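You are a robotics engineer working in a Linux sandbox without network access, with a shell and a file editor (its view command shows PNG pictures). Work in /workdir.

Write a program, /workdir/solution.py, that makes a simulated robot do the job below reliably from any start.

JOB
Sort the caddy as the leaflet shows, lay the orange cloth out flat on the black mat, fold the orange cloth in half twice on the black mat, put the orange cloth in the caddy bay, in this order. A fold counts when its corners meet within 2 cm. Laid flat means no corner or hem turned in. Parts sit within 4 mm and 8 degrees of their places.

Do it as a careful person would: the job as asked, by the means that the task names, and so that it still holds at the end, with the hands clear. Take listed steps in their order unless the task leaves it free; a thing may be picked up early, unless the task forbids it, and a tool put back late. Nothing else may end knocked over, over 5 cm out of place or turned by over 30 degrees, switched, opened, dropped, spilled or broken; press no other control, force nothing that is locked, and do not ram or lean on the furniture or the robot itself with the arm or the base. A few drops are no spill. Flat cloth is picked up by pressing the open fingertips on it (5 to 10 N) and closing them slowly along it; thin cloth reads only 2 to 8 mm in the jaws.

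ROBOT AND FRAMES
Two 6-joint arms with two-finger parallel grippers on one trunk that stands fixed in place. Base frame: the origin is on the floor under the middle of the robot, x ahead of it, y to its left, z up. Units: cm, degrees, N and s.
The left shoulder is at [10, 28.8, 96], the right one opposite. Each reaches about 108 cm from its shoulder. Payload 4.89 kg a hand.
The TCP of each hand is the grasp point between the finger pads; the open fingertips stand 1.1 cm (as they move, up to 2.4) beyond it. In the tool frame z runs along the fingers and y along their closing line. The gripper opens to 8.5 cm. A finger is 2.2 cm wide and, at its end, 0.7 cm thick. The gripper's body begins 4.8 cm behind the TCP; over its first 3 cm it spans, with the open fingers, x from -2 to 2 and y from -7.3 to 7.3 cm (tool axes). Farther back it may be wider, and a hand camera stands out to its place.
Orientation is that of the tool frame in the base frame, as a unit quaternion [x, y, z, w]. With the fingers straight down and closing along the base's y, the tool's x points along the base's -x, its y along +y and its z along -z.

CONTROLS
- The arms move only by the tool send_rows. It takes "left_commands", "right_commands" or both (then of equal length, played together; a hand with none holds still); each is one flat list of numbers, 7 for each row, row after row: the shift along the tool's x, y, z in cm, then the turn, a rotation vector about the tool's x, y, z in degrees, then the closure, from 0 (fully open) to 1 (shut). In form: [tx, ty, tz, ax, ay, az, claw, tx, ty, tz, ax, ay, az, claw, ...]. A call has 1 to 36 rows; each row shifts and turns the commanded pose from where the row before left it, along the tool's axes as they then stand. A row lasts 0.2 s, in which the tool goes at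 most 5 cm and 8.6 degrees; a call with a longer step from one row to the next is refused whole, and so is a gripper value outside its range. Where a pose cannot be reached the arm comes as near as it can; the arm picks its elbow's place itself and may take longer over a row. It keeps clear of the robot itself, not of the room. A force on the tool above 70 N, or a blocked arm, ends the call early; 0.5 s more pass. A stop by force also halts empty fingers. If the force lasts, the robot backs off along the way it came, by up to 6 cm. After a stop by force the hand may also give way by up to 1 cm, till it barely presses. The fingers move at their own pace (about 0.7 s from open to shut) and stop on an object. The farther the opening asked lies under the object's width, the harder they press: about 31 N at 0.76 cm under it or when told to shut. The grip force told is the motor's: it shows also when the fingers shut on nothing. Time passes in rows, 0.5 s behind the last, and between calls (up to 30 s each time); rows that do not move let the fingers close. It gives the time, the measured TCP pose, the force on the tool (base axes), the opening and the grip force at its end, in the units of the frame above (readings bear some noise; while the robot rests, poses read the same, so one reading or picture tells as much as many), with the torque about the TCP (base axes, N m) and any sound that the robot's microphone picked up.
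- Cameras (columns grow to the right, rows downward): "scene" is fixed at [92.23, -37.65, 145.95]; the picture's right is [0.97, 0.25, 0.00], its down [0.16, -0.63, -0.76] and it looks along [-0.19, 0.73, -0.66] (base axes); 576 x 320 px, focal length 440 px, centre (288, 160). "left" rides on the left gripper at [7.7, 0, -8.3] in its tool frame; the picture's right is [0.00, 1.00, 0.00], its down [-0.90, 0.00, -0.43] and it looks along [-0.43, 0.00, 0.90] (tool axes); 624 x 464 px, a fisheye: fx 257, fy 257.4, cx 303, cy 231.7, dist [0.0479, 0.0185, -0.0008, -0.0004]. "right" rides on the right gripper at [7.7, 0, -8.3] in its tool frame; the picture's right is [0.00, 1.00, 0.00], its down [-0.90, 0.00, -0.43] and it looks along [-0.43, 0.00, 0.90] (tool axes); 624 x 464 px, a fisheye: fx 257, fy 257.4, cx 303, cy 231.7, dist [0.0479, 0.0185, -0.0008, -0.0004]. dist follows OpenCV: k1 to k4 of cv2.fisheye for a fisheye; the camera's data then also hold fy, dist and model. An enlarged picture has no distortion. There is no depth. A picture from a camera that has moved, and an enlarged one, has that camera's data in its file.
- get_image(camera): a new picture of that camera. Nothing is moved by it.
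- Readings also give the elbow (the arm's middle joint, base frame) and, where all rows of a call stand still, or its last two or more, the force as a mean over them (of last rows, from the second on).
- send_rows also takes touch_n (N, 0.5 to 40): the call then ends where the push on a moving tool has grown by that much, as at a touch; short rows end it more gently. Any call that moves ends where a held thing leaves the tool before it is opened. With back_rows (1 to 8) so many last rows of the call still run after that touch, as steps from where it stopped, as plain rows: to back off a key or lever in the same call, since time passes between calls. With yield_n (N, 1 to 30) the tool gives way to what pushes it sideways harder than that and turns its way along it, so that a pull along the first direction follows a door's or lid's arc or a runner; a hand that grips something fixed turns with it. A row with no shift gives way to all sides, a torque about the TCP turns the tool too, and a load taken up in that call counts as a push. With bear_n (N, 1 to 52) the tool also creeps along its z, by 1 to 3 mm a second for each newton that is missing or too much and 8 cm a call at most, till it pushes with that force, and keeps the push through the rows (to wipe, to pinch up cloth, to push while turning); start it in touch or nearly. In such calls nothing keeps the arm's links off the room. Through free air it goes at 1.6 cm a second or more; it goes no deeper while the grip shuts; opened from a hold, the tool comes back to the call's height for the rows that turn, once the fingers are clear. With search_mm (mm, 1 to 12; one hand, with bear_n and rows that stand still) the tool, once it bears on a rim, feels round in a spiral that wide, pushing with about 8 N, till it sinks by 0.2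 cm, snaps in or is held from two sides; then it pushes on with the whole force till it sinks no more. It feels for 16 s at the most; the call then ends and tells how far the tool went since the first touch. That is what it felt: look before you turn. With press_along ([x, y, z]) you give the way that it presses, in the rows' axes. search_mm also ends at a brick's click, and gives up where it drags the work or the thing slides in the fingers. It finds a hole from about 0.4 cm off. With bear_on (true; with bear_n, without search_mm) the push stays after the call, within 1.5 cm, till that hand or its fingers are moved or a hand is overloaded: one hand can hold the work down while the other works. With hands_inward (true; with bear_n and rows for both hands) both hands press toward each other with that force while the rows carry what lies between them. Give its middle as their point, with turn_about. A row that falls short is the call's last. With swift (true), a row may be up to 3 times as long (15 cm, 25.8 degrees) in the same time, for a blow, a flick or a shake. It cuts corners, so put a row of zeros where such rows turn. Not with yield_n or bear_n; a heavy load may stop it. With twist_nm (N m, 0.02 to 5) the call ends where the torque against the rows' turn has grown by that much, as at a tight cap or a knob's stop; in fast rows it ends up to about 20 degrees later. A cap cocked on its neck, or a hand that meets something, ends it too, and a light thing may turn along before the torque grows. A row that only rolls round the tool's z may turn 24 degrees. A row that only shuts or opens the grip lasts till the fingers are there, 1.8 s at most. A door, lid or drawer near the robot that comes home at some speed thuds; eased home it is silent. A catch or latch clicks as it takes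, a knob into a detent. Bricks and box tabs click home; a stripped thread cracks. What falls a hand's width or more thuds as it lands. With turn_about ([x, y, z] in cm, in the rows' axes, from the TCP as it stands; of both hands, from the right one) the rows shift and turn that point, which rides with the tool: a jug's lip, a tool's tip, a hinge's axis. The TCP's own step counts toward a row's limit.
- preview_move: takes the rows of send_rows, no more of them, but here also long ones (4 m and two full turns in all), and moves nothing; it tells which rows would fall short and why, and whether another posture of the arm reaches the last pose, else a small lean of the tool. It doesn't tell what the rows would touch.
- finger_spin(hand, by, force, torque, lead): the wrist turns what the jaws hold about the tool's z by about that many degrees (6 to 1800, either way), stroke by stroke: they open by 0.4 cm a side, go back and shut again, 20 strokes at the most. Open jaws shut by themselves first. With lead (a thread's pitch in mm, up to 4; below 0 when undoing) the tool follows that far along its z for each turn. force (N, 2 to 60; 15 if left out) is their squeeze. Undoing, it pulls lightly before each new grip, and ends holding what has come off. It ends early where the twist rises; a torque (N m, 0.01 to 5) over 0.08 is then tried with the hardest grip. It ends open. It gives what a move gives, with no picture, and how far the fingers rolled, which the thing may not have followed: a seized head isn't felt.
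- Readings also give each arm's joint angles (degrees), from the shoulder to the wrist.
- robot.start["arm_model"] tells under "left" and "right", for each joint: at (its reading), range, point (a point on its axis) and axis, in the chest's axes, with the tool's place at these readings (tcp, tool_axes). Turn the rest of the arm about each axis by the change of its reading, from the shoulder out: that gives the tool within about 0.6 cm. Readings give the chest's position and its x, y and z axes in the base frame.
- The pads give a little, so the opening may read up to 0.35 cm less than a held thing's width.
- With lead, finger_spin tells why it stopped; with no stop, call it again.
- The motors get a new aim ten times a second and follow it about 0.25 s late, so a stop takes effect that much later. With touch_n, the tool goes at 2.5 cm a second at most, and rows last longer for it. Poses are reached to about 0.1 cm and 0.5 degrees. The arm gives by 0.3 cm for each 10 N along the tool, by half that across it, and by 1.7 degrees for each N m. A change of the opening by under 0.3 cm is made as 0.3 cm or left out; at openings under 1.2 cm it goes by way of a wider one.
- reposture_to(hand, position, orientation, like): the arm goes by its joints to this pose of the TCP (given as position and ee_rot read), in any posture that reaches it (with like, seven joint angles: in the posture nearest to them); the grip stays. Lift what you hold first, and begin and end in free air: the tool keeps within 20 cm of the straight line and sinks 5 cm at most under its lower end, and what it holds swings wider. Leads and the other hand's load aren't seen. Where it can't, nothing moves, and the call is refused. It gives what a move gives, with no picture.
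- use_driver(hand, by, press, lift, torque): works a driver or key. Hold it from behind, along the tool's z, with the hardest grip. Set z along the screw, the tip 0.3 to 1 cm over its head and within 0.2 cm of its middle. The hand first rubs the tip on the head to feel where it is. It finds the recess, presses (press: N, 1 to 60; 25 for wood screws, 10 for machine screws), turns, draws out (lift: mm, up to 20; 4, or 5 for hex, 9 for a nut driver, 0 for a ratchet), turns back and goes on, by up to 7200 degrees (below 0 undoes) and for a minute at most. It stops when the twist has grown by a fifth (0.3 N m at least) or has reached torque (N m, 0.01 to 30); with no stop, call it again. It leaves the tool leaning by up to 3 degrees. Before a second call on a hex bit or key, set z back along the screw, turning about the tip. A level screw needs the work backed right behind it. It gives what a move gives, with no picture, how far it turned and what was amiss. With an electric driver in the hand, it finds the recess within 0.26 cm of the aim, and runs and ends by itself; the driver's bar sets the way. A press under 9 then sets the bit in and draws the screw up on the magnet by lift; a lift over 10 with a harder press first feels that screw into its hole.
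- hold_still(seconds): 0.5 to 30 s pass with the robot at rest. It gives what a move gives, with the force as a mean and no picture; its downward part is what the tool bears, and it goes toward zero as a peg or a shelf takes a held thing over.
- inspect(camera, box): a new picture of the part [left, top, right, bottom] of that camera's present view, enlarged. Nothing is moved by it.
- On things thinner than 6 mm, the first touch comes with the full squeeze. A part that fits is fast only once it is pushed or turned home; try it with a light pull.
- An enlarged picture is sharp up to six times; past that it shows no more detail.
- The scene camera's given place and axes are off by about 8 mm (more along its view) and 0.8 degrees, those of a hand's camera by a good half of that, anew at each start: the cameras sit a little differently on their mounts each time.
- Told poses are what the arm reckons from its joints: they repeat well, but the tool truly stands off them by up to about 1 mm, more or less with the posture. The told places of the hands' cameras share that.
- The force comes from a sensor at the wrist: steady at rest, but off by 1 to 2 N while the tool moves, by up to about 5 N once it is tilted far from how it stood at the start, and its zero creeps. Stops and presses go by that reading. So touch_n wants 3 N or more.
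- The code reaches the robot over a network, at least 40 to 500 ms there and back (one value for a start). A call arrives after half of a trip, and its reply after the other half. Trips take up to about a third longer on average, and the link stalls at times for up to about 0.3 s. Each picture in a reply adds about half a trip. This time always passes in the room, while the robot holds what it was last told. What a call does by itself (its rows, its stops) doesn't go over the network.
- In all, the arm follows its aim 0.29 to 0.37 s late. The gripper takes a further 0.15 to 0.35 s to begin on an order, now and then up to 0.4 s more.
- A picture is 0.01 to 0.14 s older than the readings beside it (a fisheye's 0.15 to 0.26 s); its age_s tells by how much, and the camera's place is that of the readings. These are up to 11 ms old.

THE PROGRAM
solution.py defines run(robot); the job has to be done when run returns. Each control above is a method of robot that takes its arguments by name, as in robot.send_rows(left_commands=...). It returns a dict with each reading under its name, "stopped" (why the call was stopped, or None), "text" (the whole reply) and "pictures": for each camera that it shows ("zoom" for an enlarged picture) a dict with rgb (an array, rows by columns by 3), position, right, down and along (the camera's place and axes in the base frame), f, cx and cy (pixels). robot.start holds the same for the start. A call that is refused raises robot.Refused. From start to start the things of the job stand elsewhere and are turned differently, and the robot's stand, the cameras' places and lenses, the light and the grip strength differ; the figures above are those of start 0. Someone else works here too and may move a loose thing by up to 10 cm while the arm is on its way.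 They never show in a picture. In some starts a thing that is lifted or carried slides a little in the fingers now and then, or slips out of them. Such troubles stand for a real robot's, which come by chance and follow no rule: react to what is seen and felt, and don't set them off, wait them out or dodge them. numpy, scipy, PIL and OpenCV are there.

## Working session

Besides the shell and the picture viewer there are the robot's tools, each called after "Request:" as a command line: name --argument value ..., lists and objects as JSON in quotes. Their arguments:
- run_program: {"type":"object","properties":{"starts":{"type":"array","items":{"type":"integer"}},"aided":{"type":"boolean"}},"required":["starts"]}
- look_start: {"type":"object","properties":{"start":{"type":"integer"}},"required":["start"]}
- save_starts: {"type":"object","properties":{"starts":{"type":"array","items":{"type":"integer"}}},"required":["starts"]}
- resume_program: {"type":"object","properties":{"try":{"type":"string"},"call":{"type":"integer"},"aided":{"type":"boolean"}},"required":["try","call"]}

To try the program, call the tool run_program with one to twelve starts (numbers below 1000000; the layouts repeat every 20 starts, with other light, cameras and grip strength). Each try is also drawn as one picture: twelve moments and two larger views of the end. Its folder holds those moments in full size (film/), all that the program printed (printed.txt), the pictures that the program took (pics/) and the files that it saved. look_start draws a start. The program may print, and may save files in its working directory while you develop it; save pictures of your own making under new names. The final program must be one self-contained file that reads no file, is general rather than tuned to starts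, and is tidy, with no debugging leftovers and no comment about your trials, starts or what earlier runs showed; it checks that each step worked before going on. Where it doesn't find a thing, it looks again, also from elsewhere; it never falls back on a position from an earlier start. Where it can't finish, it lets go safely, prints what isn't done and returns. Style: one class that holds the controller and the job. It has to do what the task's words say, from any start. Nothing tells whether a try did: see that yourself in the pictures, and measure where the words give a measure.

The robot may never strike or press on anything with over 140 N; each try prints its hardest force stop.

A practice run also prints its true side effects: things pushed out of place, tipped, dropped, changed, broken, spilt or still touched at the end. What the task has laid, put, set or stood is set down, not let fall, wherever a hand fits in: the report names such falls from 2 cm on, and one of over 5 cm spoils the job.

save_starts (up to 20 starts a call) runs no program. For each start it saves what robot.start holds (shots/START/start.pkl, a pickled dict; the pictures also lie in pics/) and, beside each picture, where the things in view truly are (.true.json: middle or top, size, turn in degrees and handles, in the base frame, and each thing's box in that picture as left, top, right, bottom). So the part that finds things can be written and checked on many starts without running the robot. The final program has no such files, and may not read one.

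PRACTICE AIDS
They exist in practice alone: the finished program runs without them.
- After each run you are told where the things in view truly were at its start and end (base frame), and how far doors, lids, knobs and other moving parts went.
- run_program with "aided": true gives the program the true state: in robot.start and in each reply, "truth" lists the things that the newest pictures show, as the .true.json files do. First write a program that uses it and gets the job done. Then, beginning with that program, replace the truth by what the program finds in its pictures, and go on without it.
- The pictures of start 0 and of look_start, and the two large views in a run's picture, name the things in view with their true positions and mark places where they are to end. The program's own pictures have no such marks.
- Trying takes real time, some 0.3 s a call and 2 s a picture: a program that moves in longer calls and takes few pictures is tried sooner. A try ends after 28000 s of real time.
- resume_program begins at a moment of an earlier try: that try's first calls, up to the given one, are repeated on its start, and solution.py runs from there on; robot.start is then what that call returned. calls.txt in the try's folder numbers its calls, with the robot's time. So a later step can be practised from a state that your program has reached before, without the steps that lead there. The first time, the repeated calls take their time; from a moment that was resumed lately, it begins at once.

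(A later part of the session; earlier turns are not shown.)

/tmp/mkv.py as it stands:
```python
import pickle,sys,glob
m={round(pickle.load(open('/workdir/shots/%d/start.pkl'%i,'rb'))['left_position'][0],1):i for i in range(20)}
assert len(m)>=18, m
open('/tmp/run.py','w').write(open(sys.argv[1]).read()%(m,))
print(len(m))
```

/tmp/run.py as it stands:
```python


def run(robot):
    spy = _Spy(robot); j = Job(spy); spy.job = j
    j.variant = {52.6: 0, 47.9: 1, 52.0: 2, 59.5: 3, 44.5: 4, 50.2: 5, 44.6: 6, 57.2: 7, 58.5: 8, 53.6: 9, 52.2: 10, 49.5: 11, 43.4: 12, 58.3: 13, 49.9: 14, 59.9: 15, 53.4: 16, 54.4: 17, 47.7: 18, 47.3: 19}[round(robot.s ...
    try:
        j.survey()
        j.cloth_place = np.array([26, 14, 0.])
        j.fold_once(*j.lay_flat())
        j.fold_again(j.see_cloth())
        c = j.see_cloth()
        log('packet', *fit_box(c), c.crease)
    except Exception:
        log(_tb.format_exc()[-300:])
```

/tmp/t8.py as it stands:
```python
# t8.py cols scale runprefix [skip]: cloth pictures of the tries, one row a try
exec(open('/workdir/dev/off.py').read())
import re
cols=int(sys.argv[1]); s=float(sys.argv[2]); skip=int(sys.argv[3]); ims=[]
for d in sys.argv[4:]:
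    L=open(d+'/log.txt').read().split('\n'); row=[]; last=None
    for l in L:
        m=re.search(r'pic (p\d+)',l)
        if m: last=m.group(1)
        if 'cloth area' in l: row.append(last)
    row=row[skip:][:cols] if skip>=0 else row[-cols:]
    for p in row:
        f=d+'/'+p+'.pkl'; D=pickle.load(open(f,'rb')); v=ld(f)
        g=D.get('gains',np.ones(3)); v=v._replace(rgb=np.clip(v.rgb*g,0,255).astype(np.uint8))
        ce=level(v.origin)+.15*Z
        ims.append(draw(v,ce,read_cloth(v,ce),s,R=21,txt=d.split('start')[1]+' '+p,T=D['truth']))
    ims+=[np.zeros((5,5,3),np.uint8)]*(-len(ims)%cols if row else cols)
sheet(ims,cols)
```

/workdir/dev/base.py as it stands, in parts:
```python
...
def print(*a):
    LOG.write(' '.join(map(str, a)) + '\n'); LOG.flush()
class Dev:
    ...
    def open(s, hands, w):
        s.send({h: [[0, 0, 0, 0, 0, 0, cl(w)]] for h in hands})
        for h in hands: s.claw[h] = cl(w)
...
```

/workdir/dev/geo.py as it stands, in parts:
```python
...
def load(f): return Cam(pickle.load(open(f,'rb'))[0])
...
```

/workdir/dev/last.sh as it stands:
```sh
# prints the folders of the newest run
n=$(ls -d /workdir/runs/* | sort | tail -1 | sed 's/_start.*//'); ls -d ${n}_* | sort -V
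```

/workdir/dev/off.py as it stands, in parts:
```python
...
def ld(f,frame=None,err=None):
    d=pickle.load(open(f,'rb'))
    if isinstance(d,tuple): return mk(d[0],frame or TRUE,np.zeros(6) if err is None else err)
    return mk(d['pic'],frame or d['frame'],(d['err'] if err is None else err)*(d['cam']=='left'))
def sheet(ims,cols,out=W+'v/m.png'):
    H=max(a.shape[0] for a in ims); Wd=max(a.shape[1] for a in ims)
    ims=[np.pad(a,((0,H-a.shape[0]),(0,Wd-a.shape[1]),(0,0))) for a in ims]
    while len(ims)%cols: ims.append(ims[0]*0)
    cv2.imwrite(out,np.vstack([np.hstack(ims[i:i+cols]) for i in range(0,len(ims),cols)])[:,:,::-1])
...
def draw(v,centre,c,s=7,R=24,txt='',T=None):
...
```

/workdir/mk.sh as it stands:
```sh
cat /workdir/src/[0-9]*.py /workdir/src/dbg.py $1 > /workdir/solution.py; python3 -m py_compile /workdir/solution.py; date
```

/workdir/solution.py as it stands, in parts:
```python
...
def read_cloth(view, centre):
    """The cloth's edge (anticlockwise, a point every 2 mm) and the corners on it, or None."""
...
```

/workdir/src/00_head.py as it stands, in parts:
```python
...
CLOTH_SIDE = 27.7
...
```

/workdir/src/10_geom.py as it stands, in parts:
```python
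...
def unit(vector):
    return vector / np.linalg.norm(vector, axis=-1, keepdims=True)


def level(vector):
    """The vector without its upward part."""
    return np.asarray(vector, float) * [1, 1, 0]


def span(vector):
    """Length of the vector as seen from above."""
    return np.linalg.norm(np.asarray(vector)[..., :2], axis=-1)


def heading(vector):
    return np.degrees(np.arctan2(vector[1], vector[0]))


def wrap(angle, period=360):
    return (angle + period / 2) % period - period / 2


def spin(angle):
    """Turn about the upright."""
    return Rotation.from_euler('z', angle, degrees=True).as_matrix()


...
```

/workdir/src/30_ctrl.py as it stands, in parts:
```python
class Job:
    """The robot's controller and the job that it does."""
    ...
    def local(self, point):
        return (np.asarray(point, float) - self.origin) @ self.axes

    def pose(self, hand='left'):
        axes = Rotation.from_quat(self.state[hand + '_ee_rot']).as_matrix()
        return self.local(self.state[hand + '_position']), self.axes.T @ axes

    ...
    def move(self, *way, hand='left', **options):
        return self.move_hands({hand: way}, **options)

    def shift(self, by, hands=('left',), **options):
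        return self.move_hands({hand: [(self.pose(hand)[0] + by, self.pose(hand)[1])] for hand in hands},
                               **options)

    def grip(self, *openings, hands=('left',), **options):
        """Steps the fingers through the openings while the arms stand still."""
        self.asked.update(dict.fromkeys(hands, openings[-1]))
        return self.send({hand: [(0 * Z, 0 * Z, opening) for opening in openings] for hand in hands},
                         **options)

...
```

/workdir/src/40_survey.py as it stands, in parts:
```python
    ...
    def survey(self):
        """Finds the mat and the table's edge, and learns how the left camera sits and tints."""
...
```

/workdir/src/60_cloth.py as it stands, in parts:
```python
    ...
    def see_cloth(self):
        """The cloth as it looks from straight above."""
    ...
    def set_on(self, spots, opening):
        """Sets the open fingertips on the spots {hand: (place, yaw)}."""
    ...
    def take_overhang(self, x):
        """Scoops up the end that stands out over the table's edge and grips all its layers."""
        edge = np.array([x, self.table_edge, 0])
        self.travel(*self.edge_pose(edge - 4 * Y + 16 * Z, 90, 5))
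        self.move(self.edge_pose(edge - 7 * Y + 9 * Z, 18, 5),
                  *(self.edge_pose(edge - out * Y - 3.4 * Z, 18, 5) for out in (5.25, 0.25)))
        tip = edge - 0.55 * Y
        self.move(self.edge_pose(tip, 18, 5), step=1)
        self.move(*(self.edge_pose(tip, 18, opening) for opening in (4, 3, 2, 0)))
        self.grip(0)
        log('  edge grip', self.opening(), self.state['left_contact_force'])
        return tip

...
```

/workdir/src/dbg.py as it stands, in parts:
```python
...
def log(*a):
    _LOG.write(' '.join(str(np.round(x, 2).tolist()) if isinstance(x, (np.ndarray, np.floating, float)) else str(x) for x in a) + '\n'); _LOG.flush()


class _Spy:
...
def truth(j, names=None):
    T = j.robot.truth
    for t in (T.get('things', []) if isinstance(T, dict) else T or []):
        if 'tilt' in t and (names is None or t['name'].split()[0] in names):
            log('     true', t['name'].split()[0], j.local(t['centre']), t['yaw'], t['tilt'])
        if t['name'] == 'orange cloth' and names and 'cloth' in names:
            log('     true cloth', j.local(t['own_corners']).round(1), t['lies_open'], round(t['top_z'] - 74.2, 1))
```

View /workdir/v/m.png

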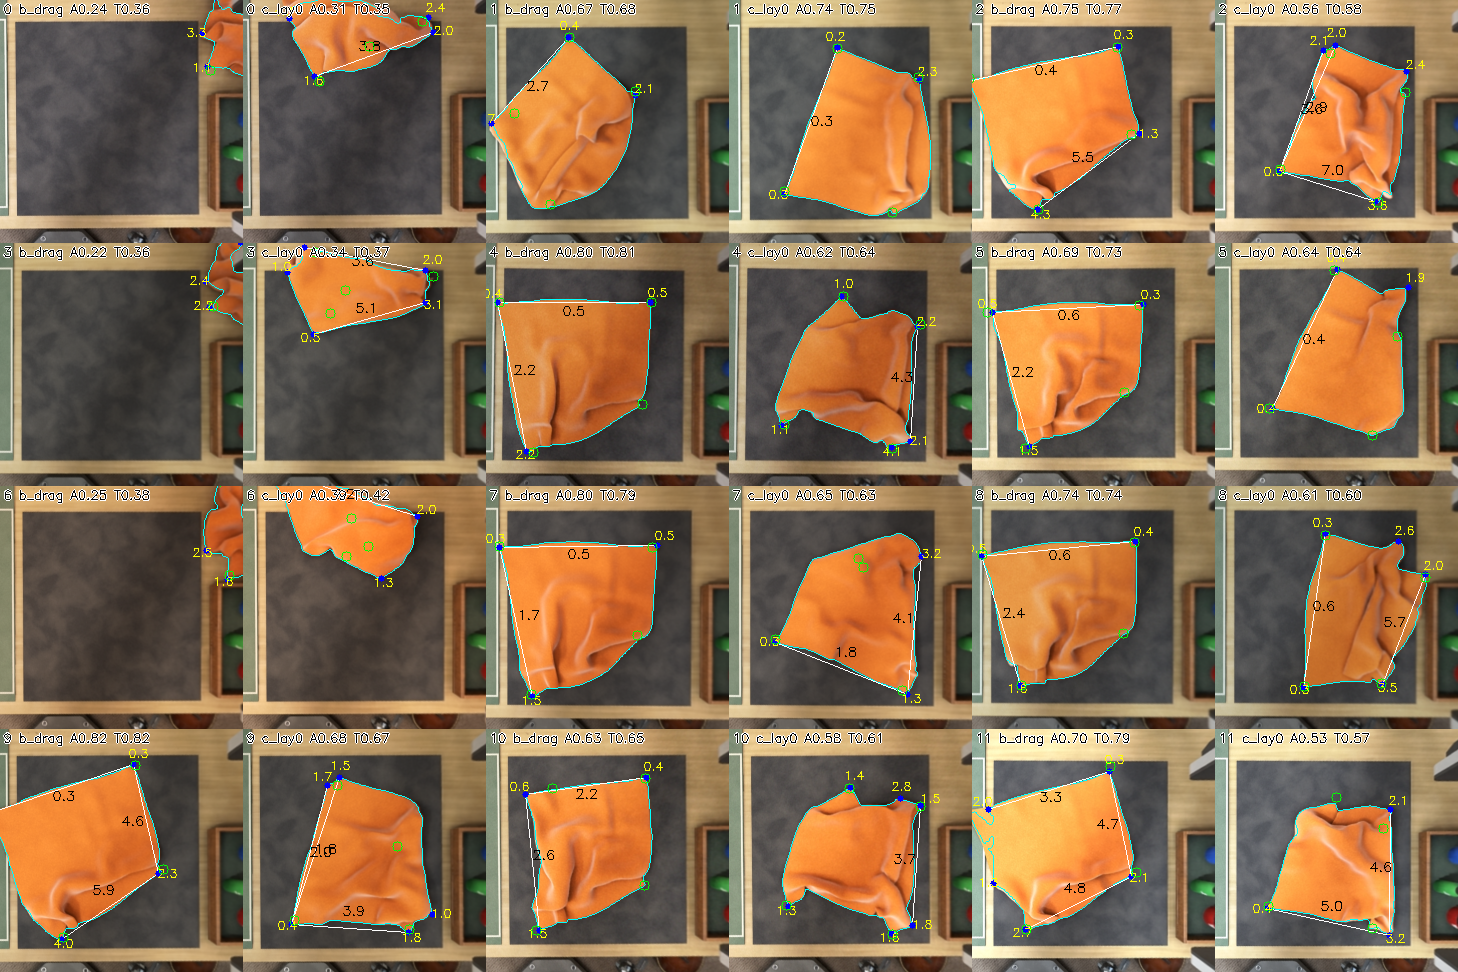

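```bash
cd /workdir; cat > /tmp/t9.py <<'EOF'
exec(open('/workdir/dev/off.py').read())
ims=[]
for d in sorted(glob.glob('/workdir/runs/022_*'),key=lambda s:int(s.split('start')[1])):
  for n in ('b_drag','b_shove','c_lay0','c_lay1'):
    f=d+'/'+n+'.pkl'
    if not os.path.exists(f): ims.append(np.zeros((5,5,3),np.uint8)); continue
    D=pickle.load(open(f,'rb')); v=ld(f); ce=np.array([0,0,.15])
    ims.append(draw(v,ce,read_cloth(v,ce),4.2,R=22,txt=d.split('start')[1]+' '+n,T=D[1] if isinstance(D,tuple) and isinstance(D[1],(list,dict)) else None))
sheet(ims,8)
EOF
python3 /tmp/t9.py; grep -n "def run" -A28 runs/022_start0/solution.py | cut -c1-220
```

```text
249:def run(robot):
250-    d = Dev(robot)
251-    var = int(abs(robot.start['left_position'][0]) * 100); P = var % 2
252-    d.go(left=[(d.pose('left')[0] * [1, 1, 0] + 104 * Z, None)], right=[(uv(30, 42, 98), orient(45, 10))], quiet=True)
253-    c = over(d, 'a_heap', (33, 86))
254-    A = int(np.argmin(c @ (U + V))); print('mode', P)
255-    p, R = c[A] + 2.6 * U + 2.6 * V, orient(0); p[2] = 74.3
256-    pinch(d, {'left': (p, R)}, 4.5, high=8)
257-    d.go(left=[(tcp(uv(u, v, z), R), orient(a)) for u, v, z, a in ((36, 89, 76, 0), (20, 90, 76, 0), (10, 85, 76, 15), (6, 76, 76, 35), (8, 65.5, 75, 55))], step=2)
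258-    d.open(['left'], 3.5); d.up('left', 8, quiet=True)
259-    c = over(d, 'b_drag')
260-    i, j = sorted(np.argsort(c @ V)[2:], key=lambda x: c[x] @ U)
261-    m = (c[i] + c[j]) / 2; e = unit(c[j] - c[i]); n = np.cross(e, Z)
262-    y0 = near(head(n), 45); press(d, m + 5 * n, y0)
263-    y1 = y0 + near(head(-U) - head(n), -90, 360); p0 = m + 5 * n; p1 = uv(24, 74.2, 0)
264-    slide(d, [(p0 + (p1 - p0) * t + 2 * np.sin(np.pi * t) * (U + V), y0 + (y1 - y0 - 5) * t) for t in np.linspace(0, 1, 5)[1:]])
265-    c = over(d, 'b_shove')
266-    for k in range(3):
267-        hang_lay(d, c[j], c[i], P)
268-        c = over(d, 'c_lay%d' % k); ok = is_flat(c)
269-    if ok: hang_fold(d, c, 1)
```

View /workdir/v/m.png

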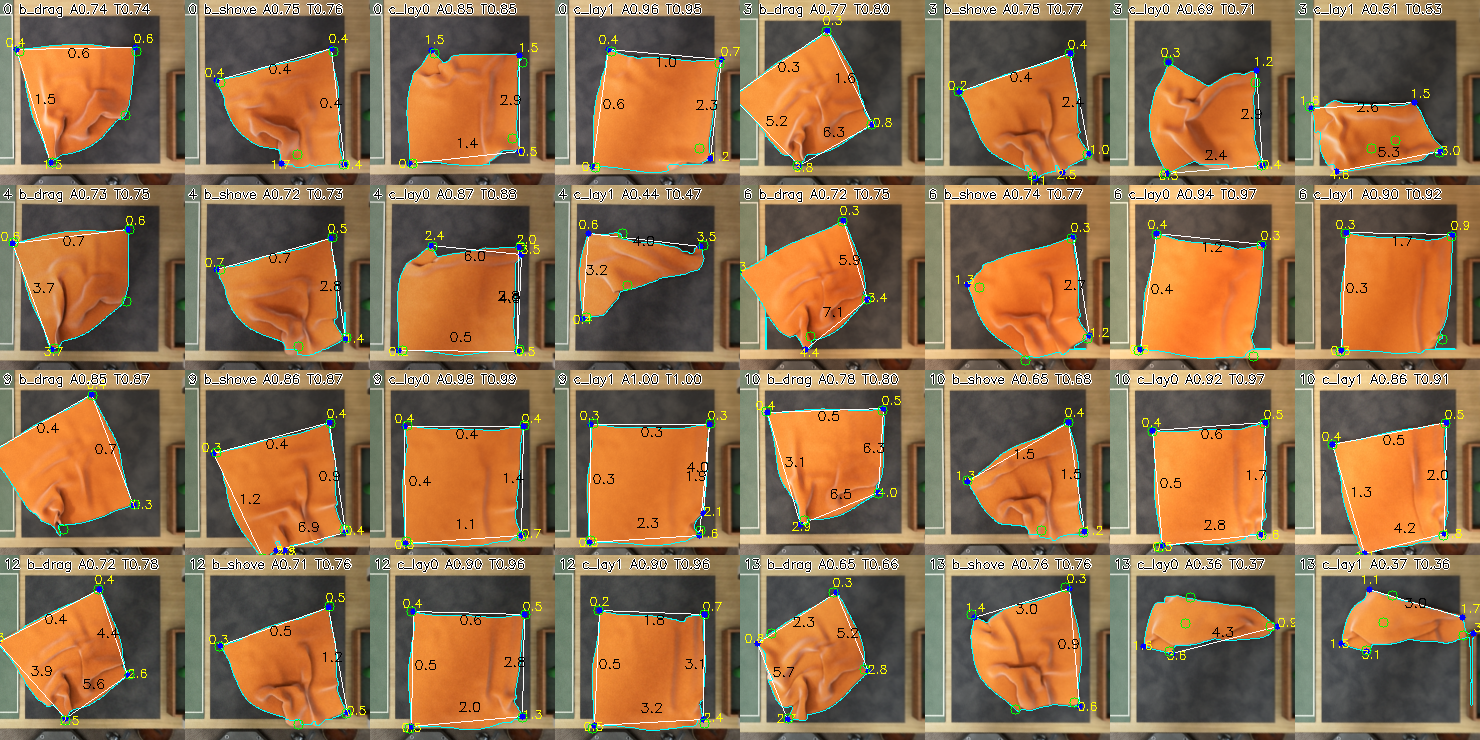

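```bash
cd /workdir; grep -m1 "true cloth" runs/027_start*/log.txt | head -3; cat > /tmp/t9.py <<'EOF'
exec(open('/workdir/dev/off.py').read())
ims=[]
for d in ('0','4'):
    f='/workdir/runs/027_start%s/p009.pkl'%d
    D=pickle.load(open(f,'rb')); v=ld(f); ce=np.array([28,15,.15])
    ims.append(draw(v,ce,read_cloth(v,ce),22,R=14,txt=d,T=D['truth']))
sheet(ims,2)
print([t['name'] for t in (D['truth']['things'] if isinstance(D['truth'],dict) else D['truth'])])
EOF
python3 /tmp/t9.py
```

```text
runs/027_start0/log.txt:     true cloth [[20.4, 22.1, -0.1], [21.3, 7.7, -0.1], [35.9, 10.3, -0.1], [35.2, 23.6, 0.0]] 0.32 5.8
runs/027_start1/log.txt:     true cloth [[20.4, 22.0, 0.2], [21.3, 7.7, 0.2], [35.9, 10.2, 0.2], [35.2, 23.5, 0.3]] 0.32 5.8
runs/027_start10/log.txt:     true cloth [[20.5, 22.0, 0.0], [21.4, 7.7, 0.0], [35.9, 10.2, 0.0], [35.3, 23.5, 0.1]] 0.32 5.8
['blue guitar polish bottle', 'yellow fretboard oil bottle', 'green string cleaner bottle', 'white nut lubricant bottle', 'red wax pot', 'purple coarse fret eraser', 'pink fine fret eraser', 'orange cloth', 'black mat', 'caddy bay', 'leaflet', 'care kit caddy']
```

View /workdir/v/m.png

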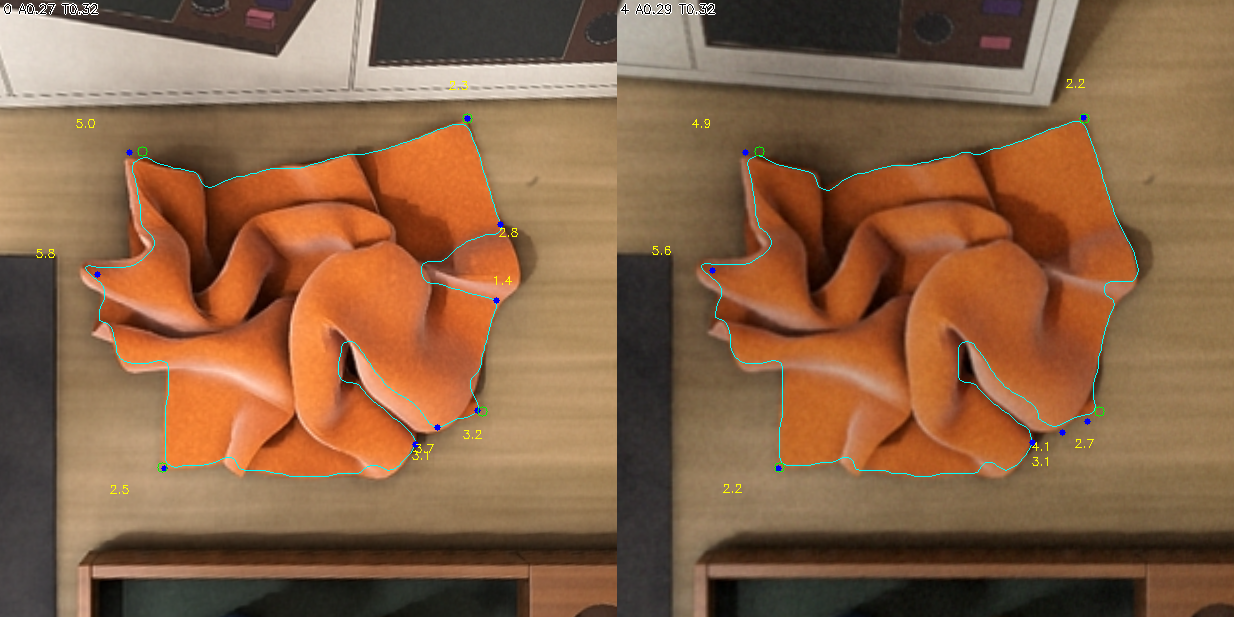

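```bash
cd /workdir; cat > /tmp/run3.py <<'EOF'


def tc(j):
    T = j.robot.truth
    for t in (T.get('things', []) if isinstance(T, dict) else T or []):
        if t['name'] == 'orange cloth':
            return level(j.local(t['own_corners']))


def drag(j, spot, yaw, way, force=4):
    j.set_on({'left': (spot, yaw)}, 0)
    j.grip(0, 0, bear_n=force)
    p, axes = j.pose()
    j.move(*[(p + level(q - spot), spin(t) @ axes) for q, t in way], step=1.3, turn=5, bear_n=force)
    log('  dragged', j.state['left_contact_force'], j.pose()[0])
    j.shift(5 * Z, step=1.5)


def run(robot):
    spy = _Spy(robot); j = Job(spy); spy.job = j
    v = %s[round(robot.start['left_position'][0], 1)]
    try:
        j.survey()
        j.cloth_place = np.array([26, 14, 0.])
        j.see_cloth()
        c = tc(j)
        D = np.array([[-1, 1, 0], [-1, -1, 0], [1, -1, 0], [1, 1, 0]]) / 2 ** .5
        goal = D * 19.6 - Y
        path = [[(14, 11, -15), (4, 11, -20), (-4, 6, -10), (-9, -3, 5), (-12.6, -13.6, 10)],
                [(14, 10, -10), (6, 7, -10), (-12.6, -13.6, 0)],
                [(14, 11, -20), (-2, 11, -30), (-11, 7, -15), (-14, -2, 10), (-12.6, -13.6, 20)]][v %% 3]
        log('variant', v %% 3, v // 3 %% 2)
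        drag(j, c[1] - 1.8 * D[1], 45, [(np.array([x, y, 0]), t) for x, y, t in path])
        j.cloth_place = 0 * Z
        over = (1.0, 2.5)[v // 3 %% 2]
        last = 1
        for k in range(6):
            cloth = j.see_cloth()
            c = tc(j)
            if cloth.area > .98 * CLOTH_SIDE ** 2: break
            c0 = c - c.mean(0)
            short = span(c - np.roll(c, 1, 0)); short = 2 * CLOTH_SIDE - short - np.roll(short, -1)
            need = span(goal - c) + short
            need[last] = -9
            i = last = int(need.argmax())
            d = unit(unit(c[i] - c[i - 1]) + unit(c[i] - c[(i + 1) %% 4]))
            log('pull', i, need, c[i])
            spot = c[i] - 1.8 * d
            drag(j, spot, wrap(heading(d) - 90, 180) + 90, [(goal[i] + (over - 1.8) * D[i], wrap(heading(D[i]) - heading(d)))])
        else:
            j.see_cloth()
    except Exception:
        log(_tb.format_exc()[-300:])
EOF
python3 /tmp/mkv.py /tmp/run3.py; sh mk.sh /tmp/run.py
```

```text
20
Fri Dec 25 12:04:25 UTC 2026
```

Request:
run_program --starts '[0,1,2,3,4,5,6,7,8]' --aided true

```text
start 0: the program ran to its end; ended at 152 s after 75 calls; force stops 0; side effects: none; picture: runs/028_start0/film.png
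truly, at the start (base frame, cm): blue guitar polish bottle middle [83.8, 27.0, 79.1], turned -45.0 degrees; yellow fretboard oil bottle middle [88.5, 22.3, 78.6], turned -45.0 degrees; green string cleaner bottle middle [77.4, 25.3, 78.1], turned -45.0 degrees; white nut lubricant bottle middle [86.8, 15.9, 77.6], turned -45.0 degrees; red wax pot middle [75.7, 18.9, 76.5], turned -45.0 degrees; purple coarse fret eraser middle [80.4, 14.2, 76.7], turned -45.0 degrees; pink fine fret eraser middle [82.1, 20.6, 76.7], turned -45.0 degrees; orange cloth middle [96.6, 35.7, 75.6], its own corners [[96.6, 45.8, 74.1], [87.1, 35.0, 74.1], [99.2, 26.5, 74.1], [108.1, 36.4, 74.2]], 32% lying open; black mat top [66.5, 44.6, 74.2], turned -45.0 degrees; caddy bay top [82.1, 20.6, 74.7], turned -45.0 degrees
truly, at the end (base frame, cm): blue guitar polish bottle middle [83.8, 27.0, 79.1], turned -45.0 degrees; yellow fretboard oil bottle middle [88.5, 22.3, 78.6], turned -45.0 degrees; green string cleaner bottle middle [77.4, 25.3, 78.1], turned -45.0 degrees; white nut lubricant bottle middle [86.8, 15.9, 77.6], turned -45.0 degrees; red wax pot middle [75.7, 18.9, 76.5], turned -45.0 degrees; purple coarse fret eraser middle [80.4, 14.2, 76.7], turned -45.0 degrees; pink fine fret eraser middle [82.1, 20.6, 76.7], turned -45.0 degrees; orange cloth middle [67.0, 44.1, 74.3], its own corners [[67.2, 63.9, 74.3], [47.2, 45.2, 74.3], [66.4, 25.2, 74.3], [86.3, 43.9, 74.3]], 100% lying open; black mat top [66.5, 44.6, 74.2], turned -45.0 degrees; caddy bay top [82.1, 20.6, 74.7], turned -45.0 degrees

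start 1: the program ran to its end; ended at 115 s after 58 calls; force stops 0; side effects: none; picture: runs/028_start1/film.png
truly, at the start (base frame, cm): blue guitar polish bottle middle [83.8, 27.0, 79.1], turned -45.0 degrees; yellow fretboard oil bottle middle [88.5, 22.3, 78.6], turned -45.0 degrees; green string cleaner bottle middle [77.4, 25.2, 78.1], turned -45.0 degrees; white nut lubricant bottle middle [86.8, 15.9, 77.6], turned -45.0 degrees; red wax pot middle [75.7, 18.9, 76.5], turned -45.0 degrees; purple coarse fret eraser middle [80.4, 14.2, 76.7], turned -45.0 degrees; pink fine fret eraser middle [82.1, 20.6, 76.7], turned -45.0 degrees; orange cloth middle [96.6, 35.7, 75.6], its own corners [[96.6, 45.8, 74.1], [87.1, 35.0, 74.1], [99.2, 26.5, 74.1], [108.1, 36.4, 74.2]], 32% lying open; black mat top [66.5, 44.6, 74.2], turned -45.0 degrees; caddy bay top [82.1, 20.6, 74.7], turned -45.0 degrees; blue t-shirt middle [32.9, 81.8, 77.1], its own corners (two of the hem, then the upper outer ends) [[25.4, 80.7, 74.4], [29.5, 80.1, 74.4], [39.2, 78.3, 74.3], [22.3, 84.5, 74.3]], the middle of its top edge [43.8, 88.8, 75.6], 18% lying open
truly, at the end (base frame, cm): blue guitar polish bottle middle [83.8, 27.0, 79.1], turned -45.0 degrees; yellow fretboard oil bottle middle [88.5, 22.3, 78.6], turned -45.0 degrees; green string cleaner bottle middle [77.4, 25.2, 78.1], turned -45.0 degrees; white nut lubricant bottle middle [86.8, 15.9, 77.6], turned -45.0 degrees; red wax pot middle [75.7, 18.9, 76.5], turned -45.0 degrees; purple coarse fret eraser middle [80.4, 14.2, 76.7], turned -45.0 degrees; pink fine fret eraser middle [82.1, 20.6, 76.7], turned -45.0 degrees; orange cloth middle [67.6, 45.7, 74.4], its own corners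 [[69.4, 65.4, 74.3], [47.9, 47.9, 74.3], [66.0, 27.1, 74.3], [86.6, 43.9, 74.3]], 99% lying open; black mat top [66.5, 44.6, 74.2], turned -45.0 degrees; caddy bay top [82.1, 20.6, 74.7], turned -45.0 degrees

start 2: the program ran to its end; ended at 117 s after 54 calls; force stops 0; side effects: none; picture: runs/028_start2/film.png
truly, at the start (base frame, cm): blue guitar polish bottle middle [83.8, 27.0, 79.1], turned -45.0 degrees; yellow fretboard oil bottle middle [88.5, 22.3, 78.6], turned -45.0 degrees; green string cleaner bottle middle [77.4, 25.2, 78.1], turned -45.0 degrees; white nut lubricant bottle middle [86.8, 15.9, 77.6], turned -45.0 degrees; red wax pot middle [75.7, 18.9, 76.5], turned -45.0 degrees; purple coarse fret eraser middle [80.4, 14.2, 76.7], turned -45.0 degrees; pink fine fret eraser middle [82.1, 20.6, 76.7], turned -45.0 degrees; orange cloth middle [96.6, 35.7, 75.6], its own corners [[96.6, 45.8, 74.1], [87.1, 35.0, 74.1], [99.2, 26.5, 74.1], [108.1, 36.4, 74.2]], 32% lying open; black mat top [66.5, 44.6, 74.2], turned -45.0 degrees; caddy bay top [82.1, 20.6, 74.7], turned -45.0 degrees; blue t-shirt middle [32.9, 81.8, 77.1], its own corners (two of the hem, then the upper outer ends) [[25.4, 80.7, 74.4], [29.5, 80.1, 74.4], [39.2, 78.3, 74.3], [22.3, 84.5, 74.3]], the middle of its top edge [43.8, 88.8, 75.6], 18% lying open; care kit caddy middle [86.3, 16.3, 75.3], turned -45.0 degrees
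truly, at the end (base frame, cm): blue guitar polish bottle middle [83.8, 27.0, 79.1], turned -45.0 degrees; yellow fretboard oil bottle middle [88.5, 22.3, 78.6], turned -45.0 degrees; green string cleaner bottle middle [77.4, 25.2, 78.1], turned -45.0 degrees; white nut lubricant bottle middle [86.8, 15.9, 77.6], turned -45.0 degrees; red wax pot middle [75.7, 18.9, 76.5], turned -45.0 degrees; purple coarse fret eraser middle [80.4, 14.2, 76.7], turned -45.0 degrees; pink fine fret eraser middle [82.1, 20.6, 76.7], turned -45.0 degrees; orange cloth middle [67.4, 41.7, 74.3], its own corners [[65.2, 61.2, 74.5], [47.6, 40.2, 74.3], [69.1, 22.7, 74.3], [86.6, 44.0, 74.3]], 100% lying open; black mat top [66.5, 44.6, 74.2], turned -45.0 degrees; caddy bay top [82.1, 20.6, 74.7], turned -45.0 degrees

start 3: the program ran to its end; ended at 170 s after 83 calls; force stops 0; side effects: none; picture: runs/028_start3/film.png
truly, at the start (base frame, cm): blue guitar polish bottle middle [83.8, 27.0, 79.1], turned -45.0 degrees; yellow fretboard oil bottle middle [88.5, 22.3, 78.6], turned -45.0 degrees; green string cleaner bottle middle [77.4, 25.2, 78.1], turned -45.0 degrees; white nut lubricant bottle middle [86.8, 15.9, 77.6], turned -45.0 degrees; red wax pot middle [75.7, 18.9, 76.5], turned -45.0 degrees; purple coarse fret eraser middle [80.4, 14.2, 76.7], turned -45.0 degrees; pink fine fret eraser middle [82.1, 20.6, 76.7], turned -45.0 degrees; orange cloth middle [96.6, 35.7, 75.6], its own corners [[96.6, 45.8, 74.1], [87.1, 35.0, 74.1], [99.2, 26.5, 74.1], [108.1, 36.4, 74.2]], 32% lying open; black mat top [66.5, 44.6, 74.2], turned -45.0 degrees; caddy bay top [82.1, 20.6, 74.7], turned -45.0 degrees; care kit caddy middle [86.3, 16.3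, 75.3], turned -45.0 degrees
truly, at the end (base frame, cm): blue guitar polish bottle middle [83.8, 27.0, 79.1], turned -45.0 degrees; yellow fretboard oil bottle middle [88.5, 22.3, 78.6], turned -45.0 degrees; green string cleaner bottle middle [77.4, 25.2, 78.1], turned -45.0 degrees; white nut lubricant bottle middle [86.8, 15.9, 77.6], turned -45.0 degrees; red wax pot middle [75.7, 18.9, 76.5], turned -45.0 degrees; purple coarse fret eraser middle [80.4, 14.2, 76.7], turned -45.0 degrees; pink fine fret eraser middle [82.1, 20.6, 76.7], turned -45.0 degrees; orange cloth middle [65.8, 49.8, 74.5], its own corners [[65.9, 66.1, 74.3], [47.1, 47.7, 74.3], [69.9, 31.3, 74.3], [83.5, 55.6, 74.1]], 92% lying open; black mat top [66.5, 44.6, 74.2], turned -45.0 degrees; caddy bay top [82.1, 20.6, 74.7], turned -45.0 degrees

start 4: the program ran to its end; ended at 131 s after 56 calls; force stops 0; side effects: none; picture: runs/028_start4/film.png
truly, at the start (base frame, cm): blue guitar polish bottle middle [83.8, 27.0, 79.1], turned -45.0 degrees; yellow fretboard oil bottle middle [88.5, 22.3, 78.6], turned -45.0 degrees; green string cleaner bottle middle [77.4, 25.3, 78.1], turned -45.0 degrees; white nut lubricant bottle middle [86.8, 15.9, 77.6], turned -45.0 degrees; red wax pot middle [75.7, 18.9, 76.5], turned -45.0 degrees; purple coarse fret eraser middle [80.4, 14.2, 76.7], turned -45.0 degrees; pink fine fret eraser middle [82.1, 20.6, 76.7], turned -45.0 degrees; orange cloth middle [96.6, 35.7, 75.6], its own corners [[96.6, 45.8, 74.1], [87.1, 35.0, 74.1], [99.2, 26.5, 74.1], [108.1, 36.4, 74.2]], 32% lying open; black mat top [66.5, 44.6, 74.2], turned -45.0 degrees; caddy bay top [82.1, 20.6, 74.7], turned -45.0 degrees; blue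 t-shirt middle [32.8, 81.8, 77.1], its own corners (two of the hem, then the upper outer ends) [[25.4, 80.7, 74.4], [29.5, 80.1, 74.4], [39.2, 78.4, 74.3], [22.3, 84.5, 74.3]], the middle of its top edge [43.8, 88.8, 75.6], 18% lying open
truly, at the end (base frame, cm): blue guitar polish bottle middle [83.8, 27.0, 79.1], turned -45.0 degrees; yellow fretboard oil bottle middle [88.5, 22.3, 78.6], turned -45.0 degrees; green string cleaner bottle middle [77.4, 25.3, 78.1], turned -45.0 degrees; white nut lubricant bottle middle [86.8, 15.9, 77.6], turned -45.0 degrees; red wax pot middle [75.7, 18.9, 76.5], turned -45.0 degrees; purple coarse fret eraser middle [80.4, 14.2, 76.7], turned -45.0 degrees; pink fine fret eraser middle [82.1, 20.6, 76.7], turned -45.0 degrees; orange cloth middle [69.0, 47.5, 74.3], its own corners [[72.9, 66.7, 74.1], [49.7, 52.3, 74.3], [64.4, 29.4, 74.3], [88.1, 43.5, 74.3]], 100% lying open; black mat top [66.5, 44.6, 74.2], turned -45.0 degrees; caddy bay top [82.1, 20.6, 74.7], turned -45.0 degrees; leaflet middle [100.9, 60.1, 87.3], turned -49.0 degrees

start 5: the program ran to its end; ended at 121 s after 54 calls; force stops 0; side effects: none; picture: runs/028_start5/film.png
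truly, at the start (base frame, cm): blue guitar polish bottle middle [83.8, 27.0, 79.1], turned -45.0 degrees; yellow fretboard oil bottle middle [88.5, 22.3, 78.6], turned -45.0 degrees; green string cleaner bottle middle [77.4, 25.2, 78.1], turned -45.0 degrees; white nut lubricant bottle middle [86.8, 15.9, 77.6], turned -45.0 degrees; red wax pot middle [75.7, 18.9, 76.5], turned -45.0 degrees; purple coarse fret eraser middle [80.4, 14.2, 76.7], turned -45.0 degrees; pink fine fret eraser middle [82.1, 20.6, 76.7], turned -45.0 degrees; orange cloth middle [96.6, 35.7, 75.6], its own corners [[96.6, 45.8, 74.1], [87.1, 35.0, 74.1], [99.2, 26.5, 74.1], [108.1, 36.4, 74.2]], 32% lying open; black mat top [66.5, 44.6, 74.2], turned -45.0 degrees; caddy bay top [82.1, 20.6, 74.7], turned -45.0 degrees; blue t-shirt middle [32.9, 81.8, 77.1], its own corners (two of the hem, then the upper outer ends) [[25.4, 80.7, 74.4], [29.5, 80.1, 74.4], [39.2, 78.3, 74.3], [22.3, 84.5, 74.3]], the middle of its top edge [43.8, 88.8, 75.6], 18% lying open
truly, at the end (base frame, cm): blue guitar polish bottle middle [83.8, 27.0, 79.1], turned -45.0 degrees; yellow fretboard oil bottle middle [88.5, 22.3, 78.6], turned -45.0 degrees; green string cleaner bottle middle [77.4, 25.2, 78.1], turned -45.0 degrees; white nut lubricant bottle middle [86.8, 15.9, 77.6], turned -45.0 degrees; red wax pot middle [75.7, 18.9, 76.5], turned -45.0 degrees; purple coarse fret eraser middle [80.4, 14.2, 76.7], turned -45.0 degrees; pink fine fret eraser middle [82.1, 20.6, 76.7], turned -45.0 degrees; orange cloth middle [68.9, 40.2, 74.4], its own corners [[67.7, 59.8, 74.5], [49.2, 39.5, 74.3], [68.9, 21.6, 74.1], [87.8, 40.8, 74.1]], 98% lying open; black mat top [66.5, 44.6, 74.2], turned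 -45.0 degrees; caddy bay top [82.1, 20.6, 74.7], turned -45.0 degrees

start 6: the program ran to its end; ended at 163 s after 83 calls; force stops 0; side effects: none; picture: runs/028_start6/film.png
truly, at the start (base frame, cm): blue guitar polish bottle middle [83.8, 27.0, 79.1], turned -45.0 degrees; yellow fretboard oil bottle middle [88.5, 22.3, 78.6], turned -45.0 degrees; green string cleaner bottle middle [77.4, 25.2, 78.1], turned -45.0 degrees; white nut lubricant bottle middle [86.8, 15.9, 77.6], turned -45.0 degrees; red wax pot middle [75.7, 18.9, 76.5], turned -45.0 degrees; purple coarse fret eraser middle [80.4, 14.2, 76.7], turned -45.0 degrees; pink fine fret eraser middle [82.1, 20.6, 76.7], turned -45.0 degrees; orange cloth middle [96.6, 35.7, 75.6], its own corners [[96.6, 45.8, 74.1], [87.1, 35.0, 74.1], [99.2, 26.5, 74.1], [108.1, 36.4, 74.2]], 32% lying open; black mat top [66.5, 44.6, 74.2], turned -45.0 degrees; caddy bay top [82.1, 20.6, 74.7], turned -45.0 degrees; care kit caddy middle [86.3, 16.3, 75.3], turned -45.0 degrees; blue t-shirt middle [32.9, 81.8, 77.1], its own corners (two of the hem, then the upper outer ends) [[25.4, 80.7, 74.4], [29.5, 80.1, 74.4], [39.2, 78.3, 74.3], [22.3, 84.5, 74.3]], the middle of its top edge [43.8, 88.8, 75.6], 18% lying open
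truly, at the end (base frame, cm): blue guitar polish bottle middle [83.8, 27.0, 79.1], turned -45.0 degrees; yellow fretboard oil bottle middle [88.5, 22.3, 78.6], turned -45.0 degrees; green string cleaner bottle middle [77.4, 25.2, 78.1], turned -45.0 degrees; white nut lubricant bottle middle [86.8, 15.9, 77.6], turned -45.0 degrees; red wax pot middle [75.7, 18.9, 76.5], turned -45.0 degrees; purple coarse fret eraser middle [80.4, 14.2, 76.7], turned -45.0 degrees; pink fine fret eraser middle [82.1, 20.6, 76.7], turned -45.0 degrees; orange cloth middle [66.0, 49.2, 74.6], its own corners [[65.8, 64.8, 74.3], [48.8, 51.1, 74.3], [68.3, 30.6, 74.3], [83.5, 53.9, 74.3]], 83% lying open; black mat top [66.5, 44.6, 74.2], turned -45.0 degrees; caddy bay top [82.1, 20.6, 74.7], turned -45.0 degrees

start 7: the program ran to its end; ended at 115 s after 58 calls; force stops 0; side effects: none; picture: runs/028_start7/film.png
truly, at the start (base frame, cm): blue guitar polish bottle middle [83.8, 27.0, 79.1], turned -45.0 degrees; yellow fretboard oil bottle middle [88.5, 22.3, 78.6], turned -45.0 degrees; green string cleaner bottle middle [77.4, 25.2, 78.1], turned -45.0 degrees; white nut lubricant bottle middle [86.8, 15.9, 77.6], turned -45.0 degrees; red wax pot middle [75.7, 18.9, 76.5], turned -45.0 degrees; purple coarse fret eraser middle [80.4, 14.2, 76.7], turned -45.0 degrees; pink fine fret eraser middle [82.1, 20.6, 76.7], turned -45.0 degrees; orange cloth middle [96.6, 35.7, 75.6], its own corners [[96.6, 45.8, 74.1], [87.1, 35.0, 74.1], [99.2, 26.5, 74.1], [108.1, 36.4, 74.2]], 32% lying open; black mat top [66.5, 44.6, 74.2], turned -45.0 degrees; caddy bay top [82.1, 20.6, 74.7], turned -45.0 degrees
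truly, at the end (base frame, cm): blue guitar polish bottle middle [83.8, 27.0, 79.1], turned -45.0 degrees; yellow fretboard oil bottle middle [88.5, 22.3, 78.6], turned -45.0 degrees; green string cleaner bottle middle [77.4, 25.2, 78.1], turned -45.0 degrees; white nut lubricant bottle middle [86.8, 15.9, 77.6], turned -45.0 degrees; red wax pot middle [75.7, 18.9, 76.5], turned -45.0 degrees; purple coarse fret eraser middle [80.4, 14.2, 76.7], turned -45.0 degrees; pink fine fret eraser middle [82.1, 20.6, 76.7], turned -45.0 degrees; orange cloth middle [69.3, 41.7, 74.4], its own corners [[67.5, 61.2, 74.3], [49.6, 40.5, 74.3], [70.3, 23.0, 74.1], [88.0, 43.4, 74.3]], 99% lying open; black mat top [66.5, 44.6, 74.2], turned -45.0 degrees; caddy bay top [82.1, 20.6, 74.7], turned -45.0 degrees

start 8: the program ran to its end; ended at 94 s after 43 calls; force stops 0; side effects: none; picture: runs/028_start8/film.png
truly, at the start (base frame, cm): blue guitar polish bottle middle [83.8, 27.0, 79.1], turned -45.0 degrees; yellow fretboard oil bottle middle [88.5, 22.3, 78.6], turned -45.0 degrees; green string cleaner bottle middle [77.4, 25.2, 78.1], turned -45.0 degrees; white nut lubricant bottle middle [86.8, 15.9, 77.6], turned -45.0 degrees; red wax pot middle [75.7, 18.9, 76.5], turned -45.0 degrees; purple coarse fret eraser middle [80.4, 14.2, 76.7], turned -45.0 degrees; pink fine fret eraser middle [82.1, 20.6, 76.7], turned -45.0 degrees; orange cloth middle [96.6, 35.7, 75.6], its own corners [[96.6, 45.8, 74.1], [87.1, 35.0, 74.1], [99.2, 26.5, 74.1], [108.1, 36.4, 74.2]], 32% lying open; black mat top [66.5, 44.6, 74.2], turned -45.0 degrees; caddy bay top [82.1, 20.6, 74.7], turned -45.0 degrees
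truly, at the end (base frame, cm): blue guitar polish bottle middle [83.8, 27.0, 79.1], turned -45.0 degrees; yellow fretboard oil bottle middle [88.5, 22.3, 78.6], turned -45.0 degrees; green string cleaner bottle middle [77.4, 25.2, 78.1], turned -45.0 degrees; white nut lubricant bottle middle [86.8, 15.9, 77.6], turned -45.0 degrees; red wax pot middle [75.7, 18.9, 76.5], turned -45.0 degrees; purple coarse fret eraser middle [80.4, 14.2, 76.7], turned -45.0 degrees; pink fine fret eraser middle [82.1, 20.6, 76.7], turned -45.0 degrees; orange cloth middle [64.7, 42.6, 74.3], its own corners [[63.6, 62.3, 74.4], [45.0, 42.1, 74.3], [65.7, 23.4, 74.3], [83.9, 44.1, 74.5]], 100% lying open; black mat top [66.5, 44.6, 74.2], turned -45.0 degrees; caddy bay top [82.1, 20.6, 74.7], turned -45.0 degrees
```

```bash
cd /workdir; for d in $(sh dev/last.sh); do echo $d $(grep -E "variant|^pull|cloth area|STOP|Error" $d/log.txt | awk '{ if ($1=="pull") printf "pull%s ", $2; else if ($1=="cloth") printf "A%s ", $3; else print }'); done; grep dragged runs/028_start0/log.txt; python3 /tmp/t8.py 7 4.4 1 $(sh dev/last.sh)
```

```text
/workdir/runs/028_start0 A0.28 variant 0 0 A0.65 pull3 A0.69 pull0 A0.79 pull3 A0.82 pull1 A0.96 pull3 A0.99
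/workdir/runs/028_start1 A0.28 variant 1 0 A0.77 pull3 A0.82 pull0 A0.92 pull3 A0.98
/workdir/runs/028_start2 A0.29 variant 2 0 A0.9 pull2 A0.91 pull3 A1.0
/workdir/runs/028_start3 A0.29 variant 0 1 A0.88 pull3 A0.9 pull0 A0.91 pull3 A0.91 pull0 A0.9 pull3 A0.91 pull0 A0.9
/workdir/runs/028_start4 A0.28 variant 1 1 A0.91 pull0 A0.89 pull3 A0.98
/workdir/runs/028_start5 A0.28 variant 2 1 A0.84 pull2 A0.83 pull3 A0.99
/workdir/runs/028_start6 A0.28 variant 0 0 A0.7 pull3 A0.72 pull0 A0.81 pull3 A0.79 pull0 A0.8 pull3 A0.8 pull0 A0.8
/workdir/runs/028_start7 A0.29 variant 1 0 A0.75 pull3 A0.79 pull2 A0.83 pull3 A1.0
/workdir/runs/028_start8 A0.29 variant 2 0 A0.91 pull2 A1.01
  dragged [0.7, 0.5, 4.6] [-12.5, -13.77, 2.47]
  dragged [-0.8, 0.4, 5.3] [13.24, 12.27, 2.5]
  dragged [1.5, -0.4, 2.7] [-13.38, 12.48, 2.56]
  dragged [0.7, 0.9, 3.2] [13.24, 12.37, 2.49]
  dragged [0.6, 0.7, 2.1] [-13.37, -14.11, 2.5]
  dragged [-0.3, 1.4, 4.3] [13.18, 12.29, 2.49]
```

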